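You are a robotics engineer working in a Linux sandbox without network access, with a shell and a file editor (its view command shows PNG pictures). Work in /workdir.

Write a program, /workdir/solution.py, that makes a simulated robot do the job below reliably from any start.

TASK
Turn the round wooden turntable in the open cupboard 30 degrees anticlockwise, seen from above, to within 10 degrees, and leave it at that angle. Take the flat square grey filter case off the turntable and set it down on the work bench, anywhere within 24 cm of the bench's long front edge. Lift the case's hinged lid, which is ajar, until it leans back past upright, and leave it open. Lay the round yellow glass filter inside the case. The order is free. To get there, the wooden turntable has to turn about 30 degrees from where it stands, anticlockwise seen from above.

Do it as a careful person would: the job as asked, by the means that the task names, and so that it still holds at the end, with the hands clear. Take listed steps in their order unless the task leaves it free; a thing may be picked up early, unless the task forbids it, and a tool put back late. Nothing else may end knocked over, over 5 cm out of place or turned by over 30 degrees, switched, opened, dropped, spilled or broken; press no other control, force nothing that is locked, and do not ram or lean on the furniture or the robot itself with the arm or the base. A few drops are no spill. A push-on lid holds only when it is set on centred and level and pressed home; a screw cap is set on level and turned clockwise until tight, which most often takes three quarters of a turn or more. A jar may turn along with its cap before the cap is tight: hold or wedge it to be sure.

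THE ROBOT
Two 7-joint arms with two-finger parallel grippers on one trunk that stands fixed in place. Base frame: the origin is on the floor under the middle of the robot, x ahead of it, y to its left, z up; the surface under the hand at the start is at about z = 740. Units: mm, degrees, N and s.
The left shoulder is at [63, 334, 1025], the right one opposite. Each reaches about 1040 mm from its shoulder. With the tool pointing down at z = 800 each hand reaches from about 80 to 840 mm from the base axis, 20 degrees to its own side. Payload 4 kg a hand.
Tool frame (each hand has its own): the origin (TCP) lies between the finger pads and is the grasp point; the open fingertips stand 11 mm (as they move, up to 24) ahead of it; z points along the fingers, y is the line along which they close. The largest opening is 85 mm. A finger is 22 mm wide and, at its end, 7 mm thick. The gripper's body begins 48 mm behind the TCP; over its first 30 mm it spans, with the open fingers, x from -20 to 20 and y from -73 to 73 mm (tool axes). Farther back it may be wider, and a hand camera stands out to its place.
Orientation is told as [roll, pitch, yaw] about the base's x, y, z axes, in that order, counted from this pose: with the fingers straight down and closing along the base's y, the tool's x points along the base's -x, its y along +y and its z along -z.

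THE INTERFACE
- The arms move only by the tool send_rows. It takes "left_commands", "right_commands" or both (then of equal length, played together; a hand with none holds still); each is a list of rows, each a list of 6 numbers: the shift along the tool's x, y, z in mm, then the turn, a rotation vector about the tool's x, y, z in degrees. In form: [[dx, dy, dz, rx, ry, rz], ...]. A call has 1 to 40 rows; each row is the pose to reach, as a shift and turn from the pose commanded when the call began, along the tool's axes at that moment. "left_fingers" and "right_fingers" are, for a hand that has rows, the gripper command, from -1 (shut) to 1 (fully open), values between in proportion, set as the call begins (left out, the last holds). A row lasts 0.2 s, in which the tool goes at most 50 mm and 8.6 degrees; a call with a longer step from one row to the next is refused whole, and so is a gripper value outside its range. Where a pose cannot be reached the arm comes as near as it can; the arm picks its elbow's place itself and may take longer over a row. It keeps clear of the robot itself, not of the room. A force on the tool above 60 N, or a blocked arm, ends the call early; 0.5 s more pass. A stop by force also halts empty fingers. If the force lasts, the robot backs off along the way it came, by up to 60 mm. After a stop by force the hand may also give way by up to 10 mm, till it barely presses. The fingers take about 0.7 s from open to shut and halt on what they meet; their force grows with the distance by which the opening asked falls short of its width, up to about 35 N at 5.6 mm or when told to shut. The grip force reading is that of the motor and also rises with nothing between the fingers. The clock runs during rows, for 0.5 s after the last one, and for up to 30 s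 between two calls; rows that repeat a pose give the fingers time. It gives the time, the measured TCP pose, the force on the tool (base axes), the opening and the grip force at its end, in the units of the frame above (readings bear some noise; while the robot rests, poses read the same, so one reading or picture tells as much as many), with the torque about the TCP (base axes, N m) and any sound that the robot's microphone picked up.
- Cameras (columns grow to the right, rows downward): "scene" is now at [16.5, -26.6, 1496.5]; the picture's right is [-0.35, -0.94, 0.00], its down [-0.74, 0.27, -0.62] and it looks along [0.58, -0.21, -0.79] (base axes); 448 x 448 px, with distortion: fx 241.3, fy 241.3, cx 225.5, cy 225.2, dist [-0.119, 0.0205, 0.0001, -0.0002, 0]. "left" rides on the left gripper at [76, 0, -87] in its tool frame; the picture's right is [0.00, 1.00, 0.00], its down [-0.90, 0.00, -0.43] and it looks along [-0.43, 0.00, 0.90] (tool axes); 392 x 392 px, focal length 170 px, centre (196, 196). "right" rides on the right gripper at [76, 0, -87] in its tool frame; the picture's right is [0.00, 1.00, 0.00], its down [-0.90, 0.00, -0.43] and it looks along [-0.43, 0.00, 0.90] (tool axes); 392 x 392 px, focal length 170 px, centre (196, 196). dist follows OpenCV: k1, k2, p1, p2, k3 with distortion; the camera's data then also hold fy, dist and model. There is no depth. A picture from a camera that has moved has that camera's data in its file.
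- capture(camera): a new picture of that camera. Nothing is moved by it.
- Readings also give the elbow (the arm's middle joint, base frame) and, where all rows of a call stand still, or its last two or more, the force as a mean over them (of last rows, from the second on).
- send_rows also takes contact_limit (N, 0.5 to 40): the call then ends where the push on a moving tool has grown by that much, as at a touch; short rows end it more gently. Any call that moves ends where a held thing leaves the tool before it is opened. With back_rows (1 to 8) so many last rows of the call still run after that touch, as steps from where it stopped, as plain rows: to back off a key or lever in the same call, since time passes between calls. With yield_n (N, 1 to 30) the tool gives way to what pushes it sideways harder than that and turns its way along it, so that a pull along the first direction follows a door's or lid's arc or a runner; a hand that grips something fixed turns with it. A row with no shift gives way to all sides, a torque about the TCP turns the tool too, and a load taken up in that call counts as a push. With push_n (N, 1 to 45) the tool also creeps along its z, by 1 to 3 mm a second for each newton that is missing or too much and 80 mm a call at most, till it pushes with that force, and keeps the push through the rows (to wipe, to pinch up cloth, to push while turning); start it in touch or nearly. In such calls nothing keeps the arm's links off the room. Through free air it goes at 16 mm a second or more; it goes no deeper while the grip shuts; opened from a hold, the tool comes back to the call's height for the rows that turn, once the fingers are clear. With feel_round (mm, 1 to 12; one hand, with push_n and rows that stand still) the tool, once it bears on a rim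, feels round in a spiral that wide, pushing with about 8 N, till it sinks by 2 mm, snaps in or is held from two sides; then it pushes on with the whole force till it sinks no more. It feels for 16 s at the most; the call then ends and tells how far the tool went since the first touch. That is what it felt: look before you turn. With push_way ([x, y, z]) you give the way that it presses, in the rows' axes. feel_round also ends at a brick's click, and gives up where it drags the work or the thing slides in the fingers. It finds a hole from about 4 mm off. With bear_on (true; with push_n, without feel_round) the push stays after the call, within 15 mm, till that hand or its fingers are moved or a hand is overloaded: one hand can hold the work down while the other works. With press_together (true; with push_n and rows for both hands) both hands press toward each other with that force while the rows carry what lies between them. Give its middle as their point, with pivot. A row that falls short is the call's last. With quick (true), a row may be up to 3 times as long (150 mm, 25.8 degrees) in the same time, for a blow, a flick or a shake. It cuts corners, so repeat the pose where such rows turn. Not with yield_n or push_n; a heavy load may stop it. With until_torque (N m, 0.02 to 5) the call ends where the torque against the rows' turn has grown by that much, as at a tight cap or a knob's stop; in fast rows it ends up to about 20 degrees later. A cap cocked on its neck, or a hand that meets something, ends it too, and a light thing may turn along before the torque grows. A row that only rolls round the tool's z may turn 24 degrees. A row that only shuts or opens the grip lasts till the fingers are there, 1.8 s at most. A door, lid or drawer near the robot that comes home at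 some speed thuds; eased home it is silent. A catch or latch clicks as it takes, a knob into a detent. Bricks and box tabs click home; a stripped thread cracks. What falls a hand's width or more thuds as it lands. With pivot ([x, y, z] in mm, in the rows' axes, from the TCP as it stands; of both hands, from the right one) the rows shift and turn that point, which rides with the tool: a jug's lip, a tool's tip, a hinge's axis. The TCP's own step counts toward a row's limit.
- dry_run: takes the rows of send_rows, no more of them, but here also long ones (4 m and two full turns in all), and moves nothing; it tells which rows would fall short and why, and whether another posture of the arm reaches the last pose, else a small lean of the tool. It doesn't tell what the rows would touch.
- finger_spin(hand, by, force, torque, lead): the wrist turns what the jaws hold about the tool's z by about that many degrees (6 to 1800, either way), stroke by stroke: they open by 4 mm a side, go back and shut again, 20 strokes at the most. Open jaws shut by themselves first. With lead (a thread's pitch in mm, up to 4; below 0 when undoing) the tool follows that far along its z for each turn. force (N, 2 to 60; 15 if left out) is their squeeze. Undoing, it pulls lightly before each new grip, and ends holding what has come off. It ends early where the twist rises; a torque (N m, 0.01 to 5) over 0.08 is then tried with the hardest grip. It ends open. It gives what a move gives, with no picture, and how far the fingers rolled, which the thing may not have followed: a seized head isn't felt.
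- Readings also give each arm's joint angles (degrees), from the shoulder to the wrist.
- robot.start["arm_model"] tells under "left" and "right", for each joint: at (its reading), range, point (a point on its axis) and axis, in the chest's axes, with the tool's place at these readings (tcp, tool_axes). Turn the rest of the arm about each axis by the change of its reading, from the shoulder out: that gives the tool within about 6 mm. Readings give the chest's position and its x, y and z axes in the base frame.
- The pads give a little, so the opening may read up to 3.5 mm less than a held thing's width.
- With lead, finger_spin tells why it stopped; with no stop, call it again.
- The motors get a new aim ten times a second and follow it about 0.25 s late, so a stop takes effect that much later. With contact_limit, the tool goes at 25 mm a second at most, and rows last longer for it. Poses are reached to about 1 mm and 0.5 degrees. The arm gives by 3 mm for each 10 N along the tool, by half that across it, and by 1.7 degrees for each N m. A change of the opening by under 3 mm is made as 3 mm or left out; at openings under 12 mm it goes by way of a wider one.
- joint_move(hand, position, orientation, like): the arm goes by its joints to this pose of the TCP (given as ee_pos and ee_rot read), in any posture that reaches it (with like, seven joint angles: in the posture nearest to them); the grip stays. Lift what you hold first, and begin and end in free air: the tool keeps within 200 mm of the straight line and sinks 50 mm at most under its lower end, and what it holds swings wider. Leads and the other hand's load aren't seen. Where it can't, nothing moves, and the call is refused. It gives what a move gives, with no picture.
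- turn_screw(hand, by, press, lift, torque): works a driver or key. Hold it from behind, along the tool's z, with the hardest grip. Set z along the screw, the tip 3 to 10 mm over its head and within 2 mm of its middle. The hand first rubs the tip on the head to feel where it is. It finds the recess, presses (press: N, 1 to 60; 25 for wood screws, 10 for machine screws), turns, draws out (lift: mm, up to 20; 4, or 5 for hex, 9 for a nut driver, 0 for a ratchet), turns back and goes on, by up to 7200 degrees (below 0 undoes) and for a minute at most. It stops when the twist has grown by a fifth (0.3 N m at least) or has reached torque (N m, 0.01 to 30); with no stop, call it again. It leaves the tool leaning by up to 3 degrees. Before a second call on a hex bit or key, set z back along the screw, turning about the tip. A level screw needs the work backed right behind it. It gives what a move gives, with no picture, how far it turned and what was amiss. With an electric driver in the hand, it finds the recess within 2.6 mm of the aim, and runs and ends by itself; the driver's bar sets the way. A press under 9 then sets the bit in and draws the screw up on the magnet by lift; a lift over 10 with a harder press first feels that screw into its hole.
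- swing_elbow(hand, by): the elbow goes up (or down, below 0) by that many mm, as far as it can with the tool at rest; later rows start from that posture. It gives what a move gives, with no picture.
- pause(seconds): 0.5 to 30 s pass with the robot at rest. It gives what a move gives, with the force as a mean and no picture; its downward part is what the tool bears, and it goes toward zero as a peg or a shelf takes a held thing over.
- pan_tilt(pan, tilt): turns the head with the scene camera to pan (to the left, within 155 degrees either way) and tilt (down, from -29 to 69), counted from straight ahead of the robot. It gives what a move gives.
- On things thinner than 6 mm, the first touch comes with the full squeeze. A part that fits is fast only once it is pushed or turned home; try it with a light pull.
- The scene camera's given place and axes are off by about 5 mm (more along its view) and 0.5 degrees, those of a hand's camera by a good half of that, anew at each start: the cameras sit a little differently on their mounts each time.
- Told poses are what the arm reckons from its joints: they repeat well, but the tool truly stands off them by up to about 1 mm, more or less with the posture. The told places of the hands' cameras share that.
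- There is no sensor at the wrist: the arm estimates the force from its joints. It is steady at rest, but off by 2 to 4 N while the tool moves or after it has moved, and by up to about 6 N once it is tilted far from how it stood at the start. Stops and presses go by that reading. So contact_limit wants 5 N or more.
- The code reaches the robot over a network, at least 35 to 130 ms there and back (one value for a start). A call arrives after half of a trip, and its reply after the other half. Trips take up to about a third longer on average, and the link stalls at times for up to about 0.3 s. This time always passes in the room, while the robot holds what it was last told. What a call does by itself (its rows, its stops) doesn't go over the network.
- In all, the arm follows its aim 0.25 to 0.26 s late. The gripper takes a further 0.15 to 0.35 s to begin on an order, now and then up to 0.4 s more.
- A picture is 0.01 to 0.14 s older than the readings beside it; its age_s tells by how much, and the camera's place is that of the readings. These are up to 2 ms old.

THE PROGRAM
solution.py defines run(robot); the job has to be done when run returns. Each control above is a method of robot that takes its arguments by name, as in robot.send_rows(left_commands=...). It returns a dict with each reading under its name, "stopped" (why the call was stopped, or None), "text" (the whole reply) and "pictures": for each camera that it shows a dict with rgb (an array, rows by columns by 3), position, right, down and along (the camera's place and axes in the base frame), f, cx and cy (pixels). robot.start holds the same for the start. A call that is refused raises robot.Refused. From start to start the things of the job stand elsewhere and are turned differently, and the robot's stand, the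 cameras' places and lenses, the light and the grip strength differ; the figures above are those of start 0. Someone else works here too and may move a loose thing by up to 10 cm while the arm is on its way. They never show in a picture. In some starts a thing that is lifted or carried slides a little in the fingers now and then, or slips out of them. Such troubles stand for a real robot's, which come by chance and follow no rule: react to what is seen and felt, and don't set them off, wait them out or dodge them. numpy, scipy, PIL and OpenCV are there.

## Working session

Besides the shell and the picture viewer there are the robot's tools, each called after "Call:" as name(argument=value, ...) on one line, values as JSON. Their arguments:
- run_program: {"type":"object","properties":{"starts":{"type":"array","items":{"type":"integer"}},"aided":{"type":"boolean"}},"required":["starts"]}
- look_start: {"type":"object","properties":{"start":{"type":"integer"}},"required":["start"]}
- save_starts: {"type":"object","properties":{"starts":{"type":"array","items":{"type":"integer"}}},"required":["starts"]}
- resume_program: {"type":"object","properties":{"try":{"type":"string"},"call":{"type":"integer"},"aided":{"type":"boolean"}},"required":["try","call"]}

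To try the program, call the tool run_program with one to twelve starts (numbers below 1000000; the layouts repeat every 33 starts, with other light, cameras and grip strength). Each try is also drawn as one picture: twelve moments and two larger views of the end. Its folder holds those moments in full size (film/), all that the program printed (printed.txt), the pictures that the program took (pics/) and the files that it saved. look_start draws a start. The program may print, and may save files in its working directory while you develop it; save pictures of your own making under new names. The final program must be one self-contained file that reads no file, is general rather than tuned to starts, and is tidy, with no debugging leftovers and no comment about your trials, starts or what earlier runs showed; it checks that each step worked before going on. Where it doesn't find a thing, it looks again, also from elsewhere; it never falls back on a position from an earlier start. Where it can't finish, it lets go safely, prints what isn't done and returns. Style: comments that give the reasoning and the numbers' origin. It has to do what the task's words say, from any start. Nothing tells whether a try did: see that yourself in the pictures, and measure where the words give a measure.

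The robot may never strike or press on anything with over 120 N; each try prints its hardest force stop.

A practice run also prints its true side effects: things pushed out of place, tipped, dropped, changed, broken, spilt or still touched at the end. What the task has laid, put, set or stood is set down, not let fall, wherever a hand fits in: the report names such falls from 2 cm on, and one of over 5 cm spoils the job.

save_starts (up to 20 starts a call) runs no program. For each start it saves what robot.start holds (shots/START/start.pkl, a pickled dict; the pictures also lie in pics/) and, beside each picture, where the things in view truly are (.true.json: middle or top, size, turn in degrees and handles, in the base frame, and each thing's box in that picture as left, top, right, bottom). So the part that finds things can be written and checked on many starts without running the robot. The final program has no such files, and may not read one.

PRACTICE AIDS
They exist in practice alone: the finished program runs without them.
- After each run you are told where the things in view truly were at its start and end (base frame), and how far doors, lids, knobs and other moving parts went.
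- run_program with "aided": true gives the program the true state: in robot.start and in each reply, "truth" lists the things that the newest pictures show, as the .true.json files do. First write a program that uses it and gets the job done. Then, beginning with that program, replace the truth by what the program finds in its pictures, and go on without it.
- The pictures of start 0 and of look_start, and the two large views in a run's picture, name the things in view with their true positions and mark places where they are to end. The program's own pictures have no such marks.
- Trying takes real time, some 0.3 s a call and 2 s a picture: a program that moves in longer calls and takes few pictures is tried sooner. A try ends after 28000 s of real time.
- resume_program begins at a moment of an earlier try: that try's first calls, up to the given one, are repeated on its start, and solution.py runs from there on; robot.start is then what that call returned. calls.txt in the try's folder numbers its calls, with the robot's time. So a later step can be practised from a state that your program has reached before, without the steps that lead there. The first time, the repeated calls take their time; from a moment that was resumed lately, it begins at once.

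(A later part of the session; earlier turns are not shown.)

Call:
run_program(starts=[360,363,364,365,366,367,368,369,370,371,372,373])

```text
start 360: the program ran to its end; ended at 239 s after 109 calls; force stops 0; side effects: none; picture: runs/093_start360/film.png
truly, at the start (base frame, mm): wooden turntable middle [910.0, -190.0, 973.0], turned to -0.0 degrees (shut 0.0, open 360.0); grey filter case middle [834.0, -85.0, 990.0], turned -135.0 degrees; bench front strip top [315.0, 0.0, 740.0], turned -90.0 degrees; grey filter case lid middle [838.0, -88.0, 1020.0], turned to 24.6 degrees (shut 0.0, open 125.0); yellow filter middle [268.0, 68.0, 743.0], turned -86.0 degrees; grey filter case top [835.0, -85.0, 986.0], turned -135.0 degrees; wide-angle lens front cap middle [482.0, 68.0, 841.0], turned -70.0 degrees; wide-angle lens focus ring middle [482.0, 68.0, 804.0], turned to 0.0 degrees (shut 0.0, open 120.0); cupboard wing latch middle [540.0, -545.0, 1172.0], turned to 90.0 degrees (shut 0.0, open 90.0); wide-angle lens middle [482.0, 68.0, 792.0], turned -70.0 degrees; ultra-wide lens front cap middle [480.0, -70.0, 799.0], turned -115.0 degrees
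truly, at the end (base frame, mm): wooden turntable middle [910.0, -189.0, 973.0], turned to 31.0 degrees (shut 0.0, open 360.0); grey filter case middle [351.0, -257.0, 747.0], turned -180.0 degrees; bench front strip top [315.0, 0.0, 740.0], turned -90.0 degrees; grey filter case lid middle [352.0, -331.0, 798.0], turned to 118.1 degrees (shut 0.0, open 125.0); yellow filter middle [351.0, -257.0, 747.0], turned -85.0 degrees; grey filter case top [351.0, -258.0, 743.0], turned -180.0 degrees; ultra-wide lens front cap middle [480.0, -70.0, 799.0], turned -115.0 degrees; ultra-wide lens focus ring middle [480.0, -70.0, 787.0], turned to 0.0 degrees (shut 0.0, open 120.0); ultra-wide lens middle [480.0, -70.0, 771.0], turned -115.0 degrees; ultra-wide lens aperture ring middle [480.0, -70.0, 760.0], turned to 0.0 degrees (shut 0.0, open 51.0); right cupboard door middle [646.0, -455.0, 990.0], turned to 128.0 degrees (shut 0.0, open 128.0); wide-angle lens front cap middle [482.0, 68.0, 841.0], turned -70.0 degrees; cupboard wing latch middle [540.0, -545.0, 1172.0], turned to 90.0 degrees (shut 0.0, open 90.0); reportage lens front cap middle [572.0, 0.0, 829.0], turned -82.0 degrees; wide-angle lens focus ring middle [482.0, 68.0, 804.0], turned to 0.0 degrees (shut 0.0, open 120.0); reportage lens focus ring middle [572.0, 0.0, 799.0], turned to 0.0 degrees (shut 0.0, open 120.0)
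truly, parts that move: wooden turntable turns from 0 (shut) to 360 (open) degrees: -0 at the start, -0 to 31 on the way, 31 at the end; grey filter case lid turns from 0 (shut) to 125 (open) degrees: 24.6 at the start, 24.5 to 118.5 on the way, 118.1 at the end; wide-angle lens focus ring turns from 0 (shut) to 120 (open) degrees: 0 at the start, 0 to 0 on the way, 0 at the end; cupboard wing latch turns from 0 (shut) to 90 (open) degrees: 90 at the start, 90 to 90 on the way, 90 at the end; right cupboard door turns from 0 (shut) to 128 (open) degrees: 128 at the start, 128 to 128 on the way, 128 at the end; telephoto lens aperture ring turns from 0 (shut) to 51 (open) degrees: 0 at the start, 0 to 0 on the way, 0 at the end; telephoto lens focus ring turns from 0 (shut) to 120 (open) degrees: 0 at the start, 0 to 0 on the way, 0 at the end; ultra-wide lens focus ring turns from 0 (shut) to 120 (open) degrees: 0 at the start, 0 to 0 on the way, 0 at the end
setting the case on the bench: stopped in row 3 (right hand): the held thing left the tool; the commanded pose is now the measured one
Done: turntable at 30 degrees, lid at 121 degrees.

start 363: the program ran to its end; ended at 209 s after 94 calls; force stops 0; side effects: none; picture: runs/093_start363/film.png
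truly, at the start (base frame, mm): wooden turntable middle [910.0, -190.0, 973.0], turned to -0.0 degrees (shut 0.0, open 360.0); grey filter case middle [834.0, -84.0, 990.0], turned -135.0 degrees; bench front strip top [315.0, 0.0, 740.0], turned -90.0 degrees; grey filter case lid middle [838.0, -88.0, 1020.0], turned to 24.6 degrees (shut 0.0, open 125.0); yellow filter middle [250.0, 65.0, 743.0], turned 54.0 degrees; grey filter case top [835.0, -85.0, 986.0], turned -135.0 degrees; wide-angle lens front cap middle [482.0, 68.0, 841.0], turned -70.0 degrees; wide-angle lens focus ring middle [482.0, 68.0, 804.0], turned to 0.0 degrees (shut 0.0, open 120.0); cupboard wing latch middle [540.0, -545.0, 1172.0], turned to 90.0 degrees (shut 0.0, open 90.0); wide-angle lens middle [482.0, 68.0, 792.0], turned -70.0 degrees; reportage lens front cap middle [572.0, 0.0, 829.0], turned -82.0 degrees; ultra-wide lens front cap middle [480.0, -70.0, 799.0], turned -115.0 degrees
truly, at the end (base frame, mm): wooden turntable middle [910.0, -189.0, 973.0], turned to 30.0 degrees (shut 0.0, open 360.0); grey filter case middle [357.0, -257.0, 747.0], turned -180.0 degrees; bench front strip top [315.0, 0.0, 740.0], turned -90.0 degrees; grey filter case lid middle [358.0, -330.0, 797.0], turned to 118.4 degrees (shut 0.0, open 125.0); yellow filter middle [358.0, -259.0, 747.0], turned 55.0 degrees; grey filter case top [357.0, -258.0, 743.0], turned -180.0 degrees; ultra-wide lens front cap middle [480.0, -70.0, 799.0], turned -115.0 degrees; ultra-wide lens focus ring middle [480.0, -70.0, 787.0], turned to 0.0 degrees (shut 0.0, open 120.0); ultra-wide lens middle [480.0, -70.0, 771.0], turned -115.0 degrees; ultra-wide lens aperture ring middle [480.0, -70.0, 760.0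], turned to 0.0 degrees (shut 0.0, open 51.0); right cupboard door middle [646.0, -455.0, 990.0], turned to 128.0 degrees (shut 0.0, open 128.0); wide-angle lens front cap middle [482.0, 68.0, 841.0], turned -70.0 degrees; reportage lens front cap middle [572.0, 0.0, 829.0], turned -82.0 degrees; wide-angle lens focus ring middle [482.0, 68.0, 804.0], turned to 0.0 degrees (shut 0.0, open 120.0); reportage lens focus ring middle [572.0, 0.0, 799.0], turned to 0.0 degrees (shut 0.0, open 120.0); wide-angle lens middle [482.0, 68.0, 792.0], turned -70.0 degrees
truly, parts that move: wooden turntable turns from 0 (shut) to 360 (open) degrees: -0 at the start, -0 to 30 on the way, 30 at the end; grey filter case lid turns from 0 (shut) to 125 (open) degrees: 24.6 at the start, 24.1 to 118.4 on the way, 118.4 at the end; wide-angle lens focus ring turns from 0 (shut) to 120 (open) degrees: 0 at the start, 0 to 0 on the way, 0 at the end; cupboard wing latch turns from 0 (shut) to 90 (open) degrees: 90 at the start, 90 to 90 on the way, 90 at the end; right cupboard door turns from 0 (shut) to 128 (open) degrees: 128 at the start, 128 to 128 on the way, 128 at the end; telephoto lens aperture ring turns from 0 (shut) to 51 (open) degrees: 0 at the start, 0 to 0 on the way, 0 at the end; ultra-wide lens focus ring turns from 0 (shut) to 120 (open) degrees: 0 at the start, 0 to 0 on the way, 0 at the end; telephoto lens focus ring turns from 0 (shut) to 120 (open) degrees: 0 at the start, 0 to 0 on the way, 0 at the end
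Done: turntable at 30 degrees, lid at 123 degrees.

start 364: the program ran to its end; ended at 249 s after 113 calls; force stops 0; side effects: none; picture: runs/093_start364/film.png
truly, at the start (base frame, mm): wooden turntable middle [960.0, -240.0, 973.0], turned to -0.0 degrees (shut 0.0, open 360.0); grey filter case middle [884.0, -135.0, 990.0], turned -135.0 degrees; bench front strip top [365.0, -50.0, 740.0], turned -90.0 degrees; grey filter case lid middle [888.0, -138.0, 1020.0], turned to 24.6 degrees (shut 0.0, open 125.0); yellow filter middle [300.0, 59.0, 743.0], turned -58.0 degrees; grey filter case top [885.0, -135.0, 986.0], turned -135.0 degrees; wide-angle lens front cap middle [532.0, 18.0, 841.0], turned -70.0 degrees; wide-angle lens focus ring middle [532.0, 18.0, 804.0], turned to 0.0 degrees (shut 0.0, open 120.0)
truly, at the end (base frame, mm): wooden turntable middle [960.0, -240.0, 973.0], turned to 29.3 degrees (shut 0.0, open 360.0); grey filter case middle [406.0, -259.0, 747.0], turned -180.0 degrees; bench front strip top [365.0, -50.0, 740.0], turned -90.0 degrees; grey filter case lid middle [407.0, -332.0, 798.0], turned to 118.1 degrees (shut 0.0, open 125.0); yellow filter middle [404.0, -260.0, 747.0], turned -58.0 degrees; grey filter case top [406.0, -260.0, 743.0], turned -180.0 degrees; ultra-wide lens front cap middle [530.0, -120.0, 799.0], turned -115.0 degrees; ultra-wide lens focus ring middle [530.0, -120.0, 787.0], turned to 0.0 degrees (shut 0.0, open 120.0); ultra-wide lens middle [530.0, -120.0, 771.0], turned -115.0 degrees; ultra-wide lens aperture ring middle [530.0, -120.0, 760.0], turned to 0.0 degrees (shut 0.0, open 51.0); wide-angle lens front cap middle [532.0, 18.0, 841.0], turned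 -70.0 degrees; reportage lens front cap middle [622.0, -50.0, 829.0], turned -82.0 degrees; wide-angle lens focus ring middle [532.0, 18.0, 804.0], turned to 0.0 degrees (shut 0.0, open 120.0); wide-angle lens middle [532.0, 18.0, 792.0], turned -70.0 degrees; reportage lens focus ring middle [622.0, -50.0, 799.0], turned to 0.0 degrees (shut 0.0, open 120.0); reportage lens middle [622.0, -50.0, 786.0], turned -82.0 degrees
truly, parts that move: wooden turntable turns from 0 (shut) to 360 (open) degrees: -0 at the start, -0 to 29.3 on the way, 29.3 at the end; grey filter case lid turns from 0 (shut) to 125 (open) degrees: 24.6 at the start, 24.1 to 118.3 on the way, 118.1 at the end; wide-angle lens focus ring turns from 0 (shut) to 120 (open) degrees: 0 at the start, 0 to 0 on the way, 0 at the end; cupboard wing latch turns from 0 (shut) to 90 (open) degrees: 90 at the start, 90 to 90 on the way, 90 at the end; ultra-wide lens focus ring turns from 0 (shut) to 120 (open) degrees: 0 at the start, 0 to 0 on the way, 0 at the end; reportage lens focus ring turns from 0 (shut) to 120 (open) degrees: 0 at the start, 0 to 0 on the way, 0 at the end; left cupboard door turns from 0 (shut) to 125 (open) degrees: 0 at the start, 0 to 0 on the way, 0 at the end; telephoto lens aperture ring turns from 0 (shut) to 51 (open) degrees: 0 at the start, 0 to 0 on the way, 0 at the end
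Done: turntable at 29 degrees, lid at 120 degrees.

start 365: the program ran to its end; ended at 334 s after 156 calls; force stops 0; side effects: none; picture: runs/093_start365/film.png
truly, at the start (base frame, mm): wooden turntable middle [910.0, -140.0, 973.0], turned to -0.0 degrees (shut 0.0, open 360.0); grey filter case middle [834.0, -35.0, 990.0], turned -135.0 degrees; bench front strip top [315.0, 50.0, 740.0], turned -90.0 degrees; grey filter case lid middle [838.0, -38.0, 1020.0], turned to 24.6 degrees (shut 0.0, open 125.0); yellow filter middle [234.0, 153.0, 743.0], turned 10.0 degrees; grey filter case top [835.0, -35.0, 986.0], turned -135.0 degrees; wide-angle lens front cap middle [482.0, 118.0, 841.0], turned -70.0 degrees; cupboard wing latch middle [540.0, -495.0, 1172.0], turned to 90.0 degrees (shut 0.0, open 90.0); wide-angle lens focus ring middle [482.0, 118.0, 804.0], turned to 0.0 degrees (shut 0.0, open 120.0); wide-angle lens middle [482.0, 118.0, 792.0], turned -70.0 degrees; reportage lens front cap middle [572.0, 50.0, 829.0], turned -82.0 degrees; ultra-wide lens front cap middle [480.0, -20.0, 799.0], turned -115.0 degrees
truly, at the end (base frame, mm): wooden turntable middle [910.0, -140.0, 973.0], turned to 28.9 degrees (shut 0.0, open 360.0); grey filter case middle [362.0, -261.0, 747.0], turned -178.0 degrees; bench front strip top [315.0, 50.0, 740.0], turned -90.0 degrees; grey filter case lid middle [364.0, -334.0, 798.0], turned to 117.9 degrees (shut 0.0, open 125.0); yellow filter middle [363.0, -263.0, 747.0], turned 9.0 degrees; grey filter case top [362.0, -262.0, 743.0], turned -178.0 degrees; ultra-wide lens front cap middle [480.0, -20.0, 799.0], turned -115.0 degrees; right cupboard door middle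 [646.0, -405.0, 990.0], turned to 128.0 degrees (shut 0.0, open 128.0); ultra-wide lens focus ring middle [480.0, -20.0, 787.0], turned to 0.0 degrees (shut 0.0, open 120.0); ultra-wide lens middle [480.0, -20.0, 771.0], turned -115.0 degrees; ultra-wide lens aperture ring middle [480.0, -20.0, 760.0], turned to 0.0 degrees (shut 0.0, open 51.0); reportage lens front cap middle [572.0, 50.0, 829.0], turned -82.0 degrees; camera battery middle [506.0, -541.0, 750.0], turned -70.0 degrees; wide-angle lens front cap middle [482.0, 118.0, 841.0], turned -70.0 degrees; reportage lens focus ring middle [572.0, 50.0, 799.0], turned to 0.0 degrees (shut 0.0, open 120.0)
truly, parts that move: wooden turntable turns from 0 (shut) to 360 (open) degrees: -0 at the start, -0 to 28.9 on the way, 28.9 at the end; grey filter case lid turns from 0 (shut) to 125 (open) degrees: 24.6 at the start, 24.6 to 118 on the way, 117.9 at the end; cupboard wing latch turns from 0 (shut) to 90 (open) degrees: 90 at the start, 90 to 90 on the way, 90 at the end; wide-angle lens focus ring turns from 0 (shut) to 120 (open) degrees: 0 at the start, 0 to 0 on the way, 0 at the end; right cupboard door turns from 0 (shut) to 128 (open) degrees: 128 at the start, 128 to 128 on the way, 128 at the end; telephoto lens aperture ring turns from 0 (shut) to 51 (open) degrees: 0 at the start, 0 to 0 on the way, 0 at the end; telephoto lens focus ring turns from 0 (shut) to 120 (open) degrees: 0 at the start, 0 to 0 on the way, 0 at the end; portrait lens focus ring turns from 0 (shut) to 120 (open) degrees: 0 at the start, 0 to 0 on the way, 0 at the end
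setting the case on the bench: stopped in row 31 (right hand): the held thing left the tool; the commanded pose is now the measured one
setting the case on the bench: stopped in row 5 (right hand): the held thing left the tool; the commanded pose is now the measured one
Done: turntable at 30 degrees, lid at 120 degrees.

start 366: the program ran to its end; ended at 354 s after 145 calls; force stops 0; side effects: none; picture: runs/093_start366/film.png
truly, at the start (base frame, mm): wooden turntable middle [960.0, -190.0, 973.0], turned to -0.0 degrees (shut 0.0, open 360.0); grey filter case middle [884.0, -85.0, 990.0], turned -135.0 degrees; bench front strip top [365.0, 0.0, 740.0], turned -90.0 degrees; grey filter case lid middle [888.0, -88.0, 1020.0], turned to 24.6 degrees (shut 0.0, open 125.0); yellow filter middle [336.0, 115.0, 743.0], turned -27.0 degrees; grey filter case top [885.0, -85.0, 986.0], turned -135.0 degrees; wide-angle lens front cap middle [532.0, 68.0, 841.0], turned -70.0 degrees; wide-angle lens focus ring middle [532.0, 68.0, 804.0], turned to 0.0 degrees (shut 0.0, open 120.0)
truly, at the end (base frame, mm): wooden turntable middle [960.0, -190.0, 973.0], turned to 30.0 degrees (shut 0.0, open 360.0); grey filter case middle [409.0, -258.0, 747.0], turned 180.0 degrees; bench front strip top [365.0, 0.0, 740.0], turned -90.0 degrees; grey filter case lid middle [408.0, -331.0, 798.0], turned to 117.9 degrees (shut 0.0, open 125.0); yellow filter middle [408.0, -259.0, 747.0], turned -31.0 degrees; grey filter case top [409.0, -259.0, 743.0], turned 180.0 degrees; ultra-wide lens front cap middle [529.0, -70.0, 799.0], turned -115.0 degrees; ultra-wide lens focus ring middle [529.0, -70.0, 787.0], turned to 0.0 degrees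 (shut 0.0, open 120.0); ultra-wide lens middle [529.0, -70.0, 771.0], turned -115.0 degrees; ultra-wide lens aperture ring middle [529.0, -70.0, 760.0], turned to 0.0 degrees (shut 0.0, open 51.0); right cupboard door middle [696.0, -455.0, 990.0], turned to 128.0 degrees (shut 0.0, open 128.0); wide-angle lens front cap middle [532.0, 68.0, 841.0], turned -70.0 degrees; reportage lens front cap middle [622.0, 0.0, 829.0], turned -82.0 degrees; wide-angle lens focus ring middle [532.0, 68.0, 804.0], turned to 0.0 degrees (shut 0.0, open 120.0); reportage lens focus ring middle [622.0, 0.0, 799.0], turned to 0.0 degrees (shut 0.0, open 120.0); wide-angle lens middle [532.0, 68.0, 792.0], turned -70.0 degrees
truly, parts that move: wooden turntable turns from 0 (shut) to 360 (open) degrees: -0 at the start, -0 to 30 on the way, 30 at the end; grey filter case lid turns from 0 (shut) to 125 (open) degrees: 24.6 at the start, 13.5 to 118.2 on the way, 117.9 at the end; wide-angle lens focus ring turns from 0 (shut) to 120 (open) degrees: 0 at the start, 0 to 0 on the way, 0 at the end; cupboard wing latch turns from 0 (shut) to 90 (open) degrees: 90 at the start, 90 to 90 on the way, 90 at the end; right cupboard door turns from 0 (shut) to 128 (open) degrees: 128 at the start, 128 to 128 on the way, 128 at the end; telephoto lens aperture ring turns from 0 (shut) to 51 (open) degrees: 0 at the start, 0 to 0 on the way, 0 at the end; telephoto lens focus ring turns from 0 (shut) to 120 (open) degrees: 0 at the start, 0 to 0 on the way, 0 at the end; portrait lens focus ring turns from 0 (shut) to 120 (open) degrees: 0 at the start, 0 to 0 on the way, 0 at the end
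setting the case on the bench: stopped in row 10 (right hand): the held thing left the tool; the commanded pose is now the measured one
Done: turntable at 30 degrees, lid at 121 degrees.

start 367: the program ran to its end; ended at 196 s after 85 calls; force stops 0; side effects: filter case was dropped, not set down; picture: runs/093_start367/film.png
truly, at the start (base frame, mm): wooden turntable middle [960.0, -240.0, 973.0], turned to -0.0 degrees (shut 0.0, open 360.0); grey filter case middle [884.0, -134.0, 990.0], turned -135.0 degrees; bench front strip top [365.0, -50.0, 740.0], turned -90.0 degrees; grey filter case lid middle [888.0, -138.0, 1020.0], turned to 24.6 degrees (shut 0.0, open 125.0); yellow filter middle [414.0, 63.0, 743.0], turned -134.0 degrees; grey filter case top [885.0, -135.0, 986.0], turned -135.0 degrees; cupboard wing latch middle [590.0, -595.0, 1172.0], turned to 90.0 degrees (shut 0.0, open 90.0); wide-angle lens front cap middle [532.0, 18.0, 841.0], turned -70.0 degrees
truly, at the end (base frame, mm): wooden turntable middle [960.0, -239.0, 973.0], turned to 31.5 degrees (shut 0.0, open 360.0); bench front strip top [365.0, -50.0, 740.0], turned -90.0 degrees; grey filter case lid middle [757.0, -64.0, 777.0], turned to 24.6 degrees (shut 0.0, open 125.0); yellow filter middle [414.0, 63.0, 743.0], turned -134.0 degrees; grey filter case top [761.0, -64.0, 743.0], turned 95.0 degrees; ultra-wide lens front cap middle [530.0, -120.0, 799.0], turned -115.0 degrees; ultra-wide lens focus ring middle [530.0, -120.0, 787.0], turned to 0.0 degrees (shut 0.0, open 120.0); ultra-wide lens middle [530.0, -120.0, 771.0], turned -115.0 degrees; ultra-wide lens aperture ring middle [530.0, -120.0, 760.0], turned to 0.0 degrees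 (shut 0.0, open 51.0); wide-angle lens front cap middle [532.0, 18.0, 841.0], turned -70.0 degrees; reportage lens front cap middle [622.0, -50.0, 829.0], turned -82.0 degrees; wide-angle lens focus ring middle [532.0, 18.0, 804.0], turned to 0.0 degrees (shut 0.0, open 120.0); wide-angle lens middle [532.0, 18.0, 792.0], turned -70.0 degrees; reportage lens focus ring middle [622.0, -50.0, 799.0], turned to 0.0 degrees (shut 0.0, open 120.0); reportage lens middle [622.0, -50.0, 786.0], turned -82.0 degrees; right cupboard door middle [696.0, -505.0, 990.0], turned to 128.0 degrees (shut 0.0, open 128.0)
truly, parts that move: wooden turntable turns from 0 (shut) to 360 (open) degrees: -0 at the start, -0 to 31.5 on the way, 31.5 at the end; grey filter case lid turns from 0 (shut) to 125 (open) degrees: 24.6 at the start, 24.5 to 30.6 on the way, 24.6 at the end; cupboard wing latch turns from 0 (shut) to 90 (open) degrees: 90 at the start, 90 to 90 on the way, 90 at the end; right cupboard door turns from 0 (shut) to 128 (open) degrees: 128 at the start, 128 to 128 on the way, 128 at the end; telephoto lens aperture ring turns from 0 (shut) to 51 (open) degrees: 0 at the start, 0 to 0 on the way, 0 at the end; ultra-wide lens focus ring turns from 0 (shut) to 120 (open) degrees: 0 at the start, 0 to 0 on the way, 0 at the end; portrait lens focus ring turns from 0 (shut) to 120 (open) degrees: 0 at the start, 0 to 0 on the way, 0 at the end; macro lens aperture ring turns from 0 (shut) to 60 (open) degrees: 0 at the start, 0 to 0 on the way, 0 at the end
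setting the case on the bench: stopped in row 8 (right hand): the held thing left the tool; the commanded pose is now the measured one
setting the case on the bench: there is no way to take the case and bring it to a free place
setting the case on the bench: there is no way to take the case and bring it to a free place
setting the case on the bench: there is no way to take the case and bring it to a free place
setting the case on the bench: there is no way to take the case and bring it to a free place
setting the case on the bench: there is no way to take the case and bring it to a free place
Not done: setting the case on the bench, opening the lid, laying the filter in the case

start 368: the program ran to its end; ended at 213 s after 92 calls; force stops 0; side effects: none; picture: runs/093_start368/film.png
truly, at the start (base frame, mm): wooden turntable middle [910.0, -190.0, 973.0], turned to -0.0 degrees (shut 0.0, open 360.0); grey filter case middle [834.0, -85.0, 990.0], turned -135.0 degrees; bench front strip top [315.0, 0.0, 740.0], turned -90.0 degrees; grey filter case lid middle [838.0, -88.0, 1020.0], turned to 24.6 degrees (shut 0.0, open 125.0); yellow filter middle [313.0, 110.0, 743.0], turned 78.0 degrees; grey filter case top [835.0, -85.0, 986.0], turned -135.0 degrees; wide-angle lens front cap middle [482.0, 68.0, 841.0], turned -70.0 degrees; wide-angle lens focus ring middle [482.0, 68.0, 804.0], turned to 0.0 degrees (shut 0.0, open 120.0); cupboard wing latch middle [540.0, -545.0, 1172.0], turned to 90.0 degrees (shut 0.0, open 90.0); wide-angle lens middle [482.0, 68.0, 792.0], turned -70.0 degrees; ultra-wide lens front cap middle [480.0, -70.0, 799.0], turned -115.0 degrees
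truly, at the end (base frame, mm): wooden turntable middle [910.0, -190.0, 973.0], turned to 29.5 degrees (shut 0.0, open 360.0); grey filter case middle [354.0, -258.0, 747.0], turned 180.0 degrees; bench front strip top [315.0, 0.0, 740.0], turned -90.0 degrees; grey filter case lid middle [354.0, -331.0, 798.0], turned to 117.9 degrees (shut 0.0, open 125.0); yellow filter middle [354.0, -261.0, 747.0], turned 78.0 degrees; grey filter case top [354.0, -259.0, 743.0], turned 180.0 degrees; ultra-wide lens front cap middle [480.0, -70.0, 799.0], turned -115.0 degrees; ultra-wide lens focus ring middle [480.0, -70.0, 787.0], turned to 0.0 degrees (shut 0.0, open 120.0); ultra-wide lens middle [480.0, -70.0, 771.0], turned -115.0 degrees; ultra-wide lens aperture ring middle [480.0, -70.0, 760.0], turned to 0.0 degrees (shut 0.0, open 51.0); right cupboard door middle [646.0, -455.0, 990.0], turned to 128.0 degrees (shut 0.0, open 128.0); wide-angle lens front cap middle [482.0, 68.0, 841.0], turned -70.0 degrees; cupboard wing latch middle [540.0, -545.0, 1172.0], turned to 90.0 degrees (shut 0.0, open 90.0); reportage lens front cap middle [572.0, 0.0, 829.0], turned -82.0 degrees; wide-angle lens focus ring middle [482.0, 68.0, 804.0], turned to 0.0 degrees (shut 0.0, open 120.0); reportage lens focus ring middle [572.0, 0.0, 799.0], turned to 0.0 degrees (shut 0.0, open 120.0)
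truly, parts that move: wooden turntable turns from 0 (shut) to 360 (open) degrees: -0 at the start, -0 to 29.5 on the way, 29.5 at the end; grey filter case lid turns from 0 (shut) to 125 (open) degrees: 24.6 at the start, 24.2 to 117.9 on the way, 117.9 at the end; wide-angle lens focus ring turns from 0 (shut) to 120 (open) degrees: 0 at the start, 0 to 0 on the way, 0 at the end; cupboard wing latch turns from 0 (shut) to 90 (open) degrees: 90 at the start, 90 to 90 on the way, 90 at the end; right cupboard door turns from 0 (shut) to 128 (open) degrees: 128 at the start, 128 to 128 on the way, 128 at the end; telephoto lens aperture ring turns from 0 (shut) to 51 (open) degrees: 0 at the start, 0 to 0 on the way, 0 at the end; ultra-wide lens focus ring turns from 0 (shut) to 120 (open) degrees: 0 at the start, 0 to 0 on the way, 0 at the end; portrait lens focus ring turns from 0 (shut) to 120 (open) degrees: 0 at the start, 0 to 0 on the way, 0 at the end
Done: turntable at 30 degrees, lid at 120 degrees.

start 369: the program ran to its end; ended at 207 s after 91 calls; force stops 0; side effects: none; picture: runs/093_start369/film.png
truly, at the start (base frame, mm): wooden turntable middle [910.0, -190.0, 973.0], turned to -0.0 degrees (shut 0.0, open 360.0); grey filter case middle [834.0, -85.0, 990.0], turned -135.0 degrees; bench front strip top [315.0, 0.0, 740.0], turned -90.0 degrees; grey filter case lid middle [838.0, -88.0, 1020.0], turned to 24.6 degrees (shut 0.0, open 125.0); yellow filter middle [286.0, 96.0, 743.0], turned -161.0 degrees; grey filter case top [835.0, -85.0, 986.0], turned -135.0 degrees; wide-angle lens front cap middle [482.0, 68.0, 841.0], turned -70.0 degrees; wide-angle lens focus ring middle [482.0, 68.0, 804.0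], turned to 0.0 degrees (shut 0.0, open 120.0); wide-angle lens middle [482.0, 68.0, 792.0], turned -70.0 degrees; cupboard wing latch middle [540.0, -545.0, 1172.0], turned to 90.0 degrees (shut 0.0, open 90.0); reportage lens front cap middle [572.0, 0.0, 829.0], turned -82.0 degrees; ultra-wide lens front cap middle [480.0, -70.0, 799.0], turned -115.0 degrees
truly, at the end (base frame, mm): wooden turntable middle [910.0, -189.0, 973.0], turned to 30.8 degrees (shut 0.0, open 360.0); grey filter case middle [357.0, -257.0, 747.0], turned 180.0 degrees; bench front strip top [315.0, 0.0, 740.0], turned -90.0 degrees; grey filter case lid middle [357.0, -331.0, 797.0], turned to 118.6 degrees (shut 0.0, open 125.0); yellow filter middle [357.0, -261.0, 747.0], turned -161.0 degrees; grey filter case top [357.0, -258.0, 743.0], turned 180.0 degrees; ultra-wide lens front cap middle [480.0, -70.0, 799.0], turned -115.0 degrees; ultra-wide lens focus ring middle [480.0, -70.0, 787.0], turned to 0.0 degrees (shut 0.0, open 120.0); ultra-wide lens middle [480.0, -70.0, 771.0], turned -115.0 degrees; ultra-wide lens aperture ring middle [480.0, -70.0, 760.0], turned to 0.0 degrees (shut 0.0, open 51.0); right cupboard door middle [646.0, -455.0, 990.0], turned to 128.0 degrees (shut 0.0, open 128.0); cupboard wing latch middle [540.0, -545.0, 1172.0], turned to 90.0 degrees (shut 0.0, open 90.0); wide-angle lens front cap middle [482.0, 68.0, 841.0], turned -70.0 degrees; reportage lens front cap middle [572.0, 0.0, 829.0], turned -82.0 degrees; wide-angle lens focus ring middle [482.0, 68.0, 804.0], turned to 0.0 degrees (shut 0.0, open 120.0); reportage lens focus ring middle [572.0, 0.0, 799.0], turned to 0.0 degrees (shut 0.0, open 120.0)
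truly, parts that move: wooden turntable turns from 0 (shut) to 360 (open) degrees: -0 at the start, -0 to 30.8 on the way, 30.8 at the end; grey filter case lid turns from 0 (shut) to 125 (open) degrees: 24.6 at the start, 24.4 to 118.6 on the way, 118.6 at the end; wide-angle lens focus ring turns from 0 (shut) to 120 (open) degrees: 0 at the start, 0 to 0 on the way, 0 at the end; cupboard wing latch turns from 0 (shut) to 90 (open) degrees: 90 at the start, 90 to 90 on the way, 90 at the end; right cupboard door turns from 0 (shut) to 128 (open) degrees: 128 at the start, 128 to 128 on the way, 128 at the end; telephoto lens aperture ring turns from 0 (shut) to 51 (open) degrees: 0 at the start, 0 to 0 on the way, 0 at the end; ultra-wide lens focus ring turns from 0 (shut) to 120 (open) degrees: 0 at the start, 0 to 0 on the way, 0 at the end; telephoto lens focus ring turns from 0 (shut) to 120 (open) degrees: 0 at the start, 0 to 0 on the way, 0 at the end
Done: turntable at 30 degrees, lid at 124 degrees.

start 370: the program ran to its end; ended at 225 s after 102 calls; force stops 0; side effects: none; picture: runs/093_start370/film.png
truly, at the start (base frame, mm): wooden turntable middle [910.0, -240.0, 973.0], turned to -0.0 degrees (shut 0.0, open 360.0); grey filter case middle [834.0, -135.0, 990.0], turned -135.0 degrees; bench front strip top [315.0, -50.0, 740.0], turned -90.0 degrees; grey filter case lid middle [838.0, -138.0, 1020.0], turned to 24.6 degrees (shut 0.0, open 125.0); yellow filter middle [346.0, 39.0, 743.0], turned 44.0 degrees; grey filter case top [835.0, -135.0, 986.0], turned -135.0 degrees; cupboard wing latch middle [540.0, -595.0, 1172.0], turned to 90.0 degrees (shut 0.0, open 90.0); wide-angle lens front cap middle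 [482.0, 18.0, 841.0], turned -70.0 degrees; right cupboard door middle [646.0, -505.0, 990.0], turned to 128.0 degrees (shut 0.0, open 128.0); wide-angle lens focus ring middle [482.0, 18.0, 804.0], turned to 0.0 degrees (shut 0.0, open 120.0); wide-angle lens middle [482.0, 18.0, 792.0], turned -70.0 degrees; reportage lens front cap middle [572.0, -50.0, 829.0], turned -82.0 degrees
truly, at the end (base frame, mm): wooden turntable middle [910.0, -240.0, 973.0], turned to 28.8 degrees (shut 0.0, open 360.0); grey filter case middle [361.0, -261.0, 747.0], turned 180.0 degrees; bench front strip top [315.0, -50.0, 740.0], turned -90.0 degrees; grey filter case lid middle [361.0, -334.0, 798.0], turned to 117.9 degrees (shut 0.0, open 125.0); yellow filter middle [361.0, -261.0, 747.0], turned 44.0 degrees; grey filter case top [361.0, -261.0, 743.0], turned 180.0 degrees; ultra-wide lens front cap middle [480.0, -120.0, 799.0], turned -115.0 degrees; ultra-wide lens focus ring middle [480.0, -120.0, 787.0], turned to 0.0 degrees (shut 0.0, open 120.0); ultra-wide lens middle [480.0, -120.0, 771.0], turned -115.0 degrees; ultra-wide lens aperture ring middle [480.0, -120.0, 760.0], turned to 0.0 degrees (shut 0.0, open 51.0); wide-angle lens front cap middle [482.0, 18.0, 841.0], turned -70.0 degrees; reportage lens front cap middle [572.0, -50.0, 829.0], turned -82.0 degrees; wide-angle lens focus ring middle [482.0, 18.0, 804.0], turned to 0.0 degrees (shut 0.0, open 120.0); wide-angle lens middle [482.0, 18.0, 792.0], turned -70.0 degrees; reportage lens focus ring middle [572.0, -50.0, 799.0], turned to 0.0 degrees (shut 0.0, open 120.0); reportage lens middle [572.0, -50.0, 786.0], turned -82.0 degrees
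truly, parts that move: wooden turntable turns from 0 (shut) to 360 (open) degrees: -0 at the start, -0.1 to 28.8 on the way, 28.8 at the end; grey filter case lid turns from 0 (shut) to 125 (open) degrees: 24.6 at the start, 24.2 to 117.9 on the way, 117.9 at the end; cupboard wing latch turns from 0 (shut) to 90 (open) degrees: 90 at the start, 90 to 90 on the way, 90 at the end; right cupboard door turns from 0 (shut) to 128 (open) degrees: 128 at the start, 128 to 128 on the way, 128 at the end; wide-angle lens focus ring turns from 0 (shut) to 120 (open) degrees: 0 at the start, 0 to 0 on the way, 0 at the end; ultra-wide lens focus ring turns from 0 (shut) to 120 (open) degrees: 0 at the start, 0 to 0 on the way, 0 at the end; telephoto lens aperture ring turns from 0 (shut) to 51 (open) degrees: 0 at the start, 0 to 0 on the way, 0 at the end; portrait lens focus ring turns from 0 (shut) to 120 (open) degrees: 0 at the start, 0 to 0 on the way, 0 at the end
Done: turntable at 28 degrees, lid at 120 degrees.

start 371: the program ran to its end; ended at 210 s after 96 calls; force stops 0; side effects: none; picture: runs/093_start371/film.png
truly, at the start (base frame, mm): wooden turntable middle [910.0, -190.0, 973.0], turned to -0.0 degrees (shut 0.0, open 360.0); grey filter case middle [834.0, -85.0, 990.0], turned -135.0 degrees; bench front strip top [315.0, 0.0, 740.0], turned -90.0 degrees; grey filter case lid middle [838.0, -88.0, 1020.0], turned to 24.6 degrees (shut 0.0, open 125.0); yellow filter middle [260.0, 101.0, 743.0], turned -91.0 degrees; grey filter case top [835.0, -85.0, 986.0], turned -135.0 degrees; wide-angle lens front cap middle [482.0, 68.0, 841.0], turned -70.0 degrees; wide-angle lens focus ring middle [482.0, 68.0, 804.0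], turned to 0.0 degrees (shut 0.0, open 120.0); cupboard wing latch middle [540.0, -545.0, 1172.0], turned to 90.0 degrees (shut 0.0, open 90.0); wide-angle lens middle [482.0, 68.0, 792.0], turned -70.0 degrees; reportage lens front cap middle [572.0, 0.0, 829.0], turned -82.0 degrees
truly, at the end (base frame, mm): wooden turntable middle [910.0, -190.0, 973.0], turned to 29.0 degrees (shut 0.0, open 360.0); grey filter case middle [356.0, -258.0, 747.0], turned -179.0 degrees; bench front strip top [315.0, 0.0, 740.0], turned -90.0 degrees; grey filter case lid middle [357.0, -332.0, 797.0], turned to 118.6 degrees (shut 0.0, open 125.0); yellow filter middle [355.0, -260.0, 747.0], turned -91.0 degrees; grey filter case top [356.0, -259.0, 743.0], turned -179.0 degrees; ultra-wide lens front cap middle [480.0, -70.0, 799.0], turned -115.0 degrees; ultra-wide lens focus ring middle [480.0, -70.0, 787.0], turned to 0.0 degrees (shut 0.0, open 120.0); ultra-wide lens middle [480.0, -70.0, 771.0], turned -115.0 degrees; ultra-wide lens aperture ring middle [480.0, -70.0, 760.0], turned to 0.0 degrees (shut 0.0, open 51.0); right cupboard door middle [646.0, -455.0, 990.0], turned to 128.0 degrees (shut 0.0, open 128.0); cupboard wing latch middle [540.0, -545.0, 1172.0], turned to 90.0 degrees (shut 0.0, open 90.0); wide-angle lens front cap middle [482.0, 68.0, 841.0], turned -70.0 degrees; reportage lens front cap middle [572.0, 0.0, 829.0], turned -82.0 degrees; wide-angle lens focus ring middle [482.0, 68.0, 804.0], turned to 0.0 degrees (shut 0.0, open 120.0); reportage lens focus ring middle [572.0, 0.0, 799.0], turned to 0.0 degrees (shut 0.0, open 120.0)
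truly, parts that move: wooden turntable turns from 0 (shut) to 360 (open) degrees: -0 at the start, -0 to 29.1 on the way, 29 at the end; grey filter case lid turns from 0 (shut) to 125 (open) degrees: 24.6 at the start, 24.2 to 118.8 on the way, 118.6 at the end; wide-angle lens focus ring turns from 0 (shut) to 120 (open) degrees: 0 at the start, 0 to 0 on the way, 0 at the end; cupboard wing latch turns from 0 (shut) to 90 (open) degrees: 90 at the start, 90 to 90 on the way, 90 at the end; right cupboard door turns from 0 (shut) to 128 (open) degrees: 128 at the start, 128 to 128 on the way, 128 at the end; telephoto lens aperture ring turns from 0 (shut) to 51 (open) degrees: 0 at the start, 0 to 0 on the way, 0 at the end; telephoto lens focus ring turns from 0 (shut) to 120 (open) degrees: 0 at the start, 0 to 0 on the way, 0 at the end; ultra-wide lens focus ring turns from 0 (shut) to 120 (open) degrees: 0 at the start, 0 to 0 on the way, 0 at the end
Done: turntable at 30 degrees, lid at 122 degrees.

start 372: the program ran to its end; ended at 206 s after 91 calls; force stops 0; side effects: none; picture: runs/093_start372/film.png
truly, at the start (base frame, mm): wooden turntable middle [910.0, -140.0, 973.0], turned to -0.0 degrees (shut 0.0, open 360.0); grey filter case middle [834.0, -35.0, 990.0], turned -135.0 degrees; bench front strip top [315.0, 50.0, 740.0], turned -90.0 degrees; grey filter case lid middle [838.0, -38.0, 1020.0], turned to 24.6 degrees (shut 0.0, open 125.0); yellow filter middle [285.0, 156.0, 743.0], turned 175.0 degrees; grey filter case top [835.0, -35.0, 986.0], turned -135.0 degrees; cupboard wing latch middle [540.0, -495.0, 1172.0], turned to 90.0 degrees (shut 0.0, open 90.0); wide-angle lens front cap middle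 [482.0, 118.0, 841.0], turned -70.0 degrees; wide-angle lens focus ring middle [482.0, 118.0, 804.0], turned to 0.0 degrees (shut 0.0, open 120.0); wide-angle lens middle [482.0, 118.0, 792.0], turned -70.0 degrees; right cupboard door middle [646.0, -405.0, 990.0], turned to 128.0 degrees (shut 0.0, open 128.0)
truly, at the end (base frame, mm): wooden turntable middle [910.0, -139.0, 973.0], turned to 31.4 degrees (shut 0.0, open 360.0); grey filter case middle [357.0, -259.0, 747.0], turned 180.0 degrees; bench front strip top [315.0, 50.0, 740.0], turned -90.0 degrees; grey filter case lid middle [356.0, -332.0, 798.0], turned to 118.0 degrees (shut 0.0, open 125.0); yellow filter middle [356.0, -260.0, 747.0], turned 175.0 degrees; grey filter case top [357.0, -260.0, 743.0], turned 180.0 degrees; ultra-wide lens front cap middle [480.0, -20.0, 799.0], turned -115.0 degrees; right cupboard door middle [646.0, -405.0, 990.0], turned to 128.0 degrees (shut 0.0, open 128.0); ultra-wide lens focus ring middle [480.0, -20.0, 787.0], turned to 0.0 degrees (shut 0.0, open 120.0); ultra-wide lens middle [480.0, -20.0, 771.0], turned -115.0 degrees; ultra-wide lens aperture ring middle [480.0, -20.0, 760.0], turned to 0.0 degrees (shut 0.0, open 51.0); reportage lens front cap middle [572.0, 50.0, 829.0], turned -82.0 degrees; camera battery middle [506.0, -541.0, 750.0], turned -70.0 degrees; wide-angle lens front cap middle [482.0, 118.0, 841.0], turned -70.0 degrees
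truly, parts that move: wooden turntable turns from 0 (shut) to 360 (open) degrees: -0 at the start, -0 to 31.4 on the way, 31.4 at the end; grey filter case lid turns from 0 (shut) to 125 (open) degrees: 24.6 at the start, 24.3 to 118.3 on the way, 118 at the end; cupboard wing latch turns from 0 (shut) to 90 (open) degrees: 90 at the start, 90 to 90 on the way, 90 at the end; wide-angle lens focus ring turns from 0 (shut) to 120 (open) degrees: 0 at the start, 0 to 0 on the way, 0 at the end; right cupboard door turns from 0 (shut) to 128 (open) degrees: 128 at the start, 128 to 128 on the way, 128 at the end; telephoto lens aperture ring turns from 0 (shut) to 51 (open) degrees: 0 at the start, 0 to 0 on the way, 0 at the end; telephoto lens focus ring turns from 0 (shut) to 120 (open) degrees: 0 at the start, 0 to 0 on the way, 0 at the end; ultra-wide lens focus ring turns from 0 (shut) to 120 (open) degrees: 0 at the start, 0 to 0 on the way, 0 at the end
Done: turntable at 30 degrees, lid at 120 degrees.

start 373: the program ran to its end; ended at 248 s after 106 calls; force stops 0; side effects: none; picture: runs/093_start373/film.png
truly, at the start (base frame, mm): wooden turntable middle [910.0, -140.0, 973.0], turned to -0.0 degrees (shut 0.0, open 360.0); grey filter case middle [834.0, -35.0, 990.0], turned -135.0 degrees; bench front strip top [315.0, 50.0, 740.0], turned -90.0 degrees; grey filter case lid middle [838.0, -38.0, 1020.0], turned to 24.6 degrees (shut 0.0, open 125.0); yellow filter middle [252.0, 169.0, 743.0], turned 141.0 degrees; grey filter case top [835.0, -35.0, 986.0], turned -135.0 degrees; wide-angle lens front cap middle [482.0, 118.0, 841.0], turned -70.0 degrees; cupboard wing latch middle [540.0, -495.0, 1172.0],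 turned to 90.0 degrees (shut 0.0, open 90.0); ultra-wide lens front cap middle [480.0, -20.0, 799.0], turned -115.0 degrees; wide-angle lens focus ring middle [482.0, 118.0, 804.0], turned to 0.0 degrees (shut 0.0, open 120.0)
truly, at the end (base frame, mm): wooden turntable middle [910.0, -139.0, 973.0], turned to 31.0 degrees (shut 0.0, open 360.0); grey filter case middle [354.0, -257.0, 747.0], turned 180.0 degrees; bench front strip top [315.0, 50.0, 740.0], turned -90.0 degrees; grey filter case lid middle [353.0, -330.0, 798.0], turned to 118.2 degrees (shut 0.0, open 125.0); yellow filter middle [356.0, -259.0, 747.0], turned -142.0 degrees; grey filter case top [354.0, -258.0, 743.0], turned 180.0 degrees; ultra-wide lens front cap middle [480.0, -20.0, 799.0], turned -115.0 degrees; right cupboard door middle [646.0, -405.0, 990.0], turned to 128.0 degrees (shut 0.0, open 128.0); ultra-wide lens focus ring middle [480.0, -20.0, 787.0], turned to 0.0 degrees (shut 0.0, open 120.0); ultra-wide lens middle [480.0, -20.0, 771.0], turned -115.0 degrees; ultra-wide lens aperture ring middle [480.0, -20.0, 760.0], turned to 0.0 degrees (shut 0.0, open 51.0); reportage lens front cap middle [572.0, 50.0, 829.0], turned -82.0 degrees; camera battery middle [506.0, -541.0, 750.0], turned -70.0 degrees; wide-angle lens front cap middle [482.0, 118.0, 841.0], turned -70.0 degrees
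truly, parts that move: wooden turntable turns from 0 (shut) to 360 (open) degrees: -0 at the start, -0 to 31 on the way, 31 at the end; grey filter case lid turns from 0 (shut) to 125 (open) degrees: 24.6 at the start, 24.3 to 118.3 on the way, 118.2 at the end; cupboard wing latch turns from 0 (shut) to 90 (open) degrees: 90 at the start, 90 to 90 on the way, 90 at the end; wide-angle lens focus ring turns from 0 (shut) to 120 (open) degrees: 0 at the start, 0 to 0 on the way, 0 at the end; right cupboard door turns from 0 (shut) to 128 (open) degrees: 128 at the start, 128 to 128 on the way, 128 at the end; telephoto lens aperture ring turns from 0 (shut) to 51 (open) degrees: 0 at the start, 0 to 0 on the way, 0 at the end; telephoto lens focus ring turns from 0 (shut) to 120 (open) degrees: 0 at the start, 0 to 0 on the way, 0 at the end; portrait lens focus ring turns from 0 (shut) to 120 (open) degrees: 0 at the start, 0 to 0 on the way, 0 at the end
laying the filter in the case: the filter is no longer where it was
Done: turntable at 30 degrees, lid at 122 degrees.
```

```bash
cd /workdir; cat dev/src/40_room.py; sed -n 1,60p dev/src/30_things.py; sed -n 20,50p runs/093_start367/calls.txt | tr '\n' ';'; ls runs/093_start367/pics | tr '\n' ' '
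```

```text
# ---------------------------------------------------------------------------------------
# The room, as distances to what the arm must not touch
# ---------------------------------------------------------------------------------------

def box(pose, low, high):
    """A solid as a function: the distance of points from a box, negative inside."""
    middle, half = (np.add(high, low)) / 2, np.subtract(high, low) / 2

    def distance(points):
        over = np.abs(pose.local(points) - middle) - half
        return norm(np.maximum(over, 0)) + np.minimum(over.max(axis=-1), 0)
    return distance


def drum(top, radius, height):
    def distance(points):
        out = norm(points[..., :2] - top[:2]) - radius
        over = np.abs(points[..., 2] - top[2] + height / 2) - height / 2
        return np.hypot(np.maximum(out, 0), np.maximum(over, 0)) + np.minimum(np.maximum(out, over), 0)
    return distance


def rod(a, b, radius):
    def distance(points):
        along = np.clip((points - a) @ (b - a) / ((b - a) @ (b - a)), 0, 1)
        return norm(points - a - along[..., None] * (b - a)) - radius
    return distance


def cupboard_solids(frame):
    """The cupboard round the middle of the turntable's top, x pointing into it.

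    Its sizes were read off pictures and rounded outward.
    """
    door = frame @ upright([-125, -155, 0], 218)
    return [box(frame, (-140, 175, -243), (300, 700, 250)),     # the shut left half
            box(frame, (-140, -210, -243), (300, -145, 250)),   # right side
            box(frame, (-150, -220, 205), (300, 700, 250)),     # top
            box(frame, (-80, -220, 250), (300, 700, 500)),      # what stands on it
            box(frame, (-95, -210, -243), (300, 700, -33)),     # shelf and what is under it
            box(frame, (-140, -210, -243), (300, 700, -190)),   # sill
            box(frame, (-185, 225, -170), (-140, 255, -20)),    # handle of the shut door
            box(door, (0, -15, -243), (370, 60, 225)),          # the open door
            box(door, (250, -25, -243), (380, 60, 235)),        # 10 mm more where the wrist swings past it
            box(door, (270, -35, 165), (345, 0, 210))]          # its latch's tongue


def case_solids(case):
    return [box(case.pose, (-TRAY_HALF, -TRAY_HALF, 0), (TRAY_HALF, TRAY_HALF, TRAY_HIGH)),
            box(case.lid_pose, (0, -TRAY_HALF, -2), (LID_LONG + 8, TRAY_HALF, 2))]


def clutter_solid(views, low, high, filter_place):
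    """What else stands on the bench: all space between two corners that no view sees through."""
    cell = 8.0
    cells = np.stack(np.meshgrid(*map(np.arange, low, high, [cell] * 3), indexing="ij"), axis=-1)
    free = np.any([bare_bench(view, cells.reshape(len(cells), -1, 3)) for view in views], axis=0)
    free = free.reshape(cells.shape[:3]) | (norm((cells - filter_place)[..., :2]) < FILTER_RADIUS + 12)
    # Nothing floats, though a lens overhangs its foot by up to two cells.
    free |= ndimage.minimum_filter(np.logical_or.accumulate(free, axis=2), size=(5, 5, 1))
    field = ndimage.distance_transform_edt(free, sampling=cell)

    def distance(points):
        within = np.clip(points, low, high)
        index = np.moveaxis((within - low) / cell, -1, 0)
        return np.hypot(ndimage.map_coordinates(field, index, order=1, mode="nearest"),
                        norm(points - within)) - cell / 2
    return distance


class Room(dict):
    """Lists of solids by name."""

    def distance(self, points, names=None):
        nearest = np.full(points.shape[:-1], 1e3)
        for name in self if names is None else names:
            for solid in self.get(name, ()):
                nearest = np.minimum(nearest, solid(points))
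        return nearest

    @contextmanager
    def without(self, name):
        """For plans in which that thing will be elsewhere or in the hand."""
        solids = self.pop(name)
        try:
            yield
        finally:
            self[name] = solids


# ---------------------------------------------------------------------------------------
# Finding things
# ---------------------------------------------------------------------------------------

def camera_mount(view, tool):
    """The hand camera's pose in the tool's frame, from where it sees the open pads.

    The told place is some millimetres out, which is more than the fingers have to spare
    beside the tray's wall. Also gives how well the pads' outline fitted.
    """
    tip, root, half = tip_lead(FULL_GAP), tip_lead(FULL_GAP) - 35.4, 10.4   # as the pads show
    outline = []
    for side in (-1, 1):
        face, rubber, back = side * (FULL_GAP / 2 + np.array([0, 1.9, 7.3]))
        outline += [strokes([(half, rubber, tip), (half, rubber, root)], 2.5),
                    strokes([(half, back, tip), (half, back, root)], 2.5),
                    strokes([(half, face, tip), (-half, face, tip), (-half, face, root)], 2.5),
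                    strokes([(half, face, tip), (half, back, tip)], 1.2),
                    strokes([(half, rubber, root), (half, back, root)], 1.0)]
    outline = np.concatenate(outline)
    seen = view.pose.inverse() @ tool
    points, directions = seen.place(outline[:, 0]), outline[:, 1] @ tool.R.T

    def score(x, blur=0.0):     # x: shift along the camera's axes, roll about its view
        moved = points @ spin(x[:, 3:] * UP).transpose(0, 2, 1) + x[:, None, :3]
        return view.edge_strength(view.pose.place(moved), directions, blur).mean(axis=1)

    rough, _ = maximise(lambda x: score(x, 1.5), np.zeros(4), [4, 4, 4, 0.1], rounds=8, crowd=1000)
    x, fit = maximise(score, rough, [0.6, 0.6, 0.6, 0.3])
    return (Pose(x[:3], spin(x[3] * UP)) @ seen).inverse(), fit


def hidden(points, eye, low, high):
    """Which points a box hides from the eye; all in the box's frame."""
    toward = eye - points + 1e-9
    a, b = (np.add(low, 0.2) - points) / toward, (np.subtract(high, 0.2) - points) / toward
    return np.maximum(np.minimum(a, b).max(axis=-1), 0) < np.maximum(a, b).min(axis=-1)


def case_outline(case, view, spacing):
    """The case's edges that a view shows.

    Gives points with directions (in the tray's or the lid's frame), which of them belong to
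    the lid, and their shares of the outline's length in the picture. The sizes are those
    that show in pictures: the rim is too thin for two edges and counts as one.
    """
    outer, rim, front, top, under = 46.8, 45.2, 94.3, 1.75, -1.25
    tray = np.r_[oblong(-rim, rim, rim, TRAY_HIGH, spacing), oblong(-outer, outer, outer, 0, spacing)]
    label = oblong(30.0, 61.3, 34.4, top, spacing)
    tab = strokes([(front, -11.5, top), (102, -11.5, top), (102, 11.5, top), (front, 11.5, top)], spacing)
    outline = np.r_[tray, oblong(-0.5, front, outer, top, spacing),
                    oblong(-0.5, front, outer, under, spacing), label, tab]
    on_lid = np.arange(len(outline)) >= len(tray)
    blocks = [(case.lid_pose, (-0.5, -outer, under), (front, outer, top)),
              (case.pose, (-outer, -outer, 0), (outer, outer, WALL))]
    blocks += [(case.pose @ upright([0, 0, 0], side), (rim, -outer, 0), (outer, outer, TRAY_HIGH))
               for side in (0, 90, 180, 270)]
    (points,), (directions,) = place_outline(outline, on_lid, case, np.zeros((1, 4)))
    shown = ~np.any([hidden(frame.local(points), frame.local(view.pose.p), *corners)
                     for frame, *corners in blocks], axis=0)
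20 48.7 s joint_move;21 51.4 s joint_move;22 53.5 s joint_move;23 55.7 s joint_move;24 55.7 s capture;25 62.9 s send_rows;26 65.8 s joint_move;27 67.5 s send_rows;28 67.6 s capture;29 70.1 s send_rows;30 70.2 s capture;31 73.1 s send_rows;32 73.2 s capture;33 74.7 s send_rows;34 75.9 s send_rows;35 77.9 s send_rows;36 79.2 s send_rows;37 80.8 s send_rows;38 82.5 s send_rows;39 85.7 s joint_move;40 88.8 s joint_move;41 88.9 s capture;42 95.2 s joint_move;43 96.2 s joint_move;44 98.3 s joint_move;45 100.4 s joint_move;46 100.5 s capture;47 106.2 s joint_move;48 107.7 s joint_move;49 110.2 s joint_move;50 110.3 s capture;000_left.json 000_left.png 000_right.json 000_right.png 000_scene.json 000_scene.png 004_right.json 004_right.png 006_scene.json 006_scene.png 013_right.json 013_right.png 032_right.json 032_right.png 037_right.json 037_right.png 040_right.json 040_right.png 042_right.json 042_right.png 054_right.json 054_right.png 061_right.json 061_right.png 066_right.json 066_right.png 071_right.json 071_right.png 076_right.json 076_right.png 081_right.json 081_right.png 086_right.json 086_right.png 091_right.json 091_right.png 096_right.json 096_right.png 101_right.json 101_right.png 107_right.json 107_right.png 
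```

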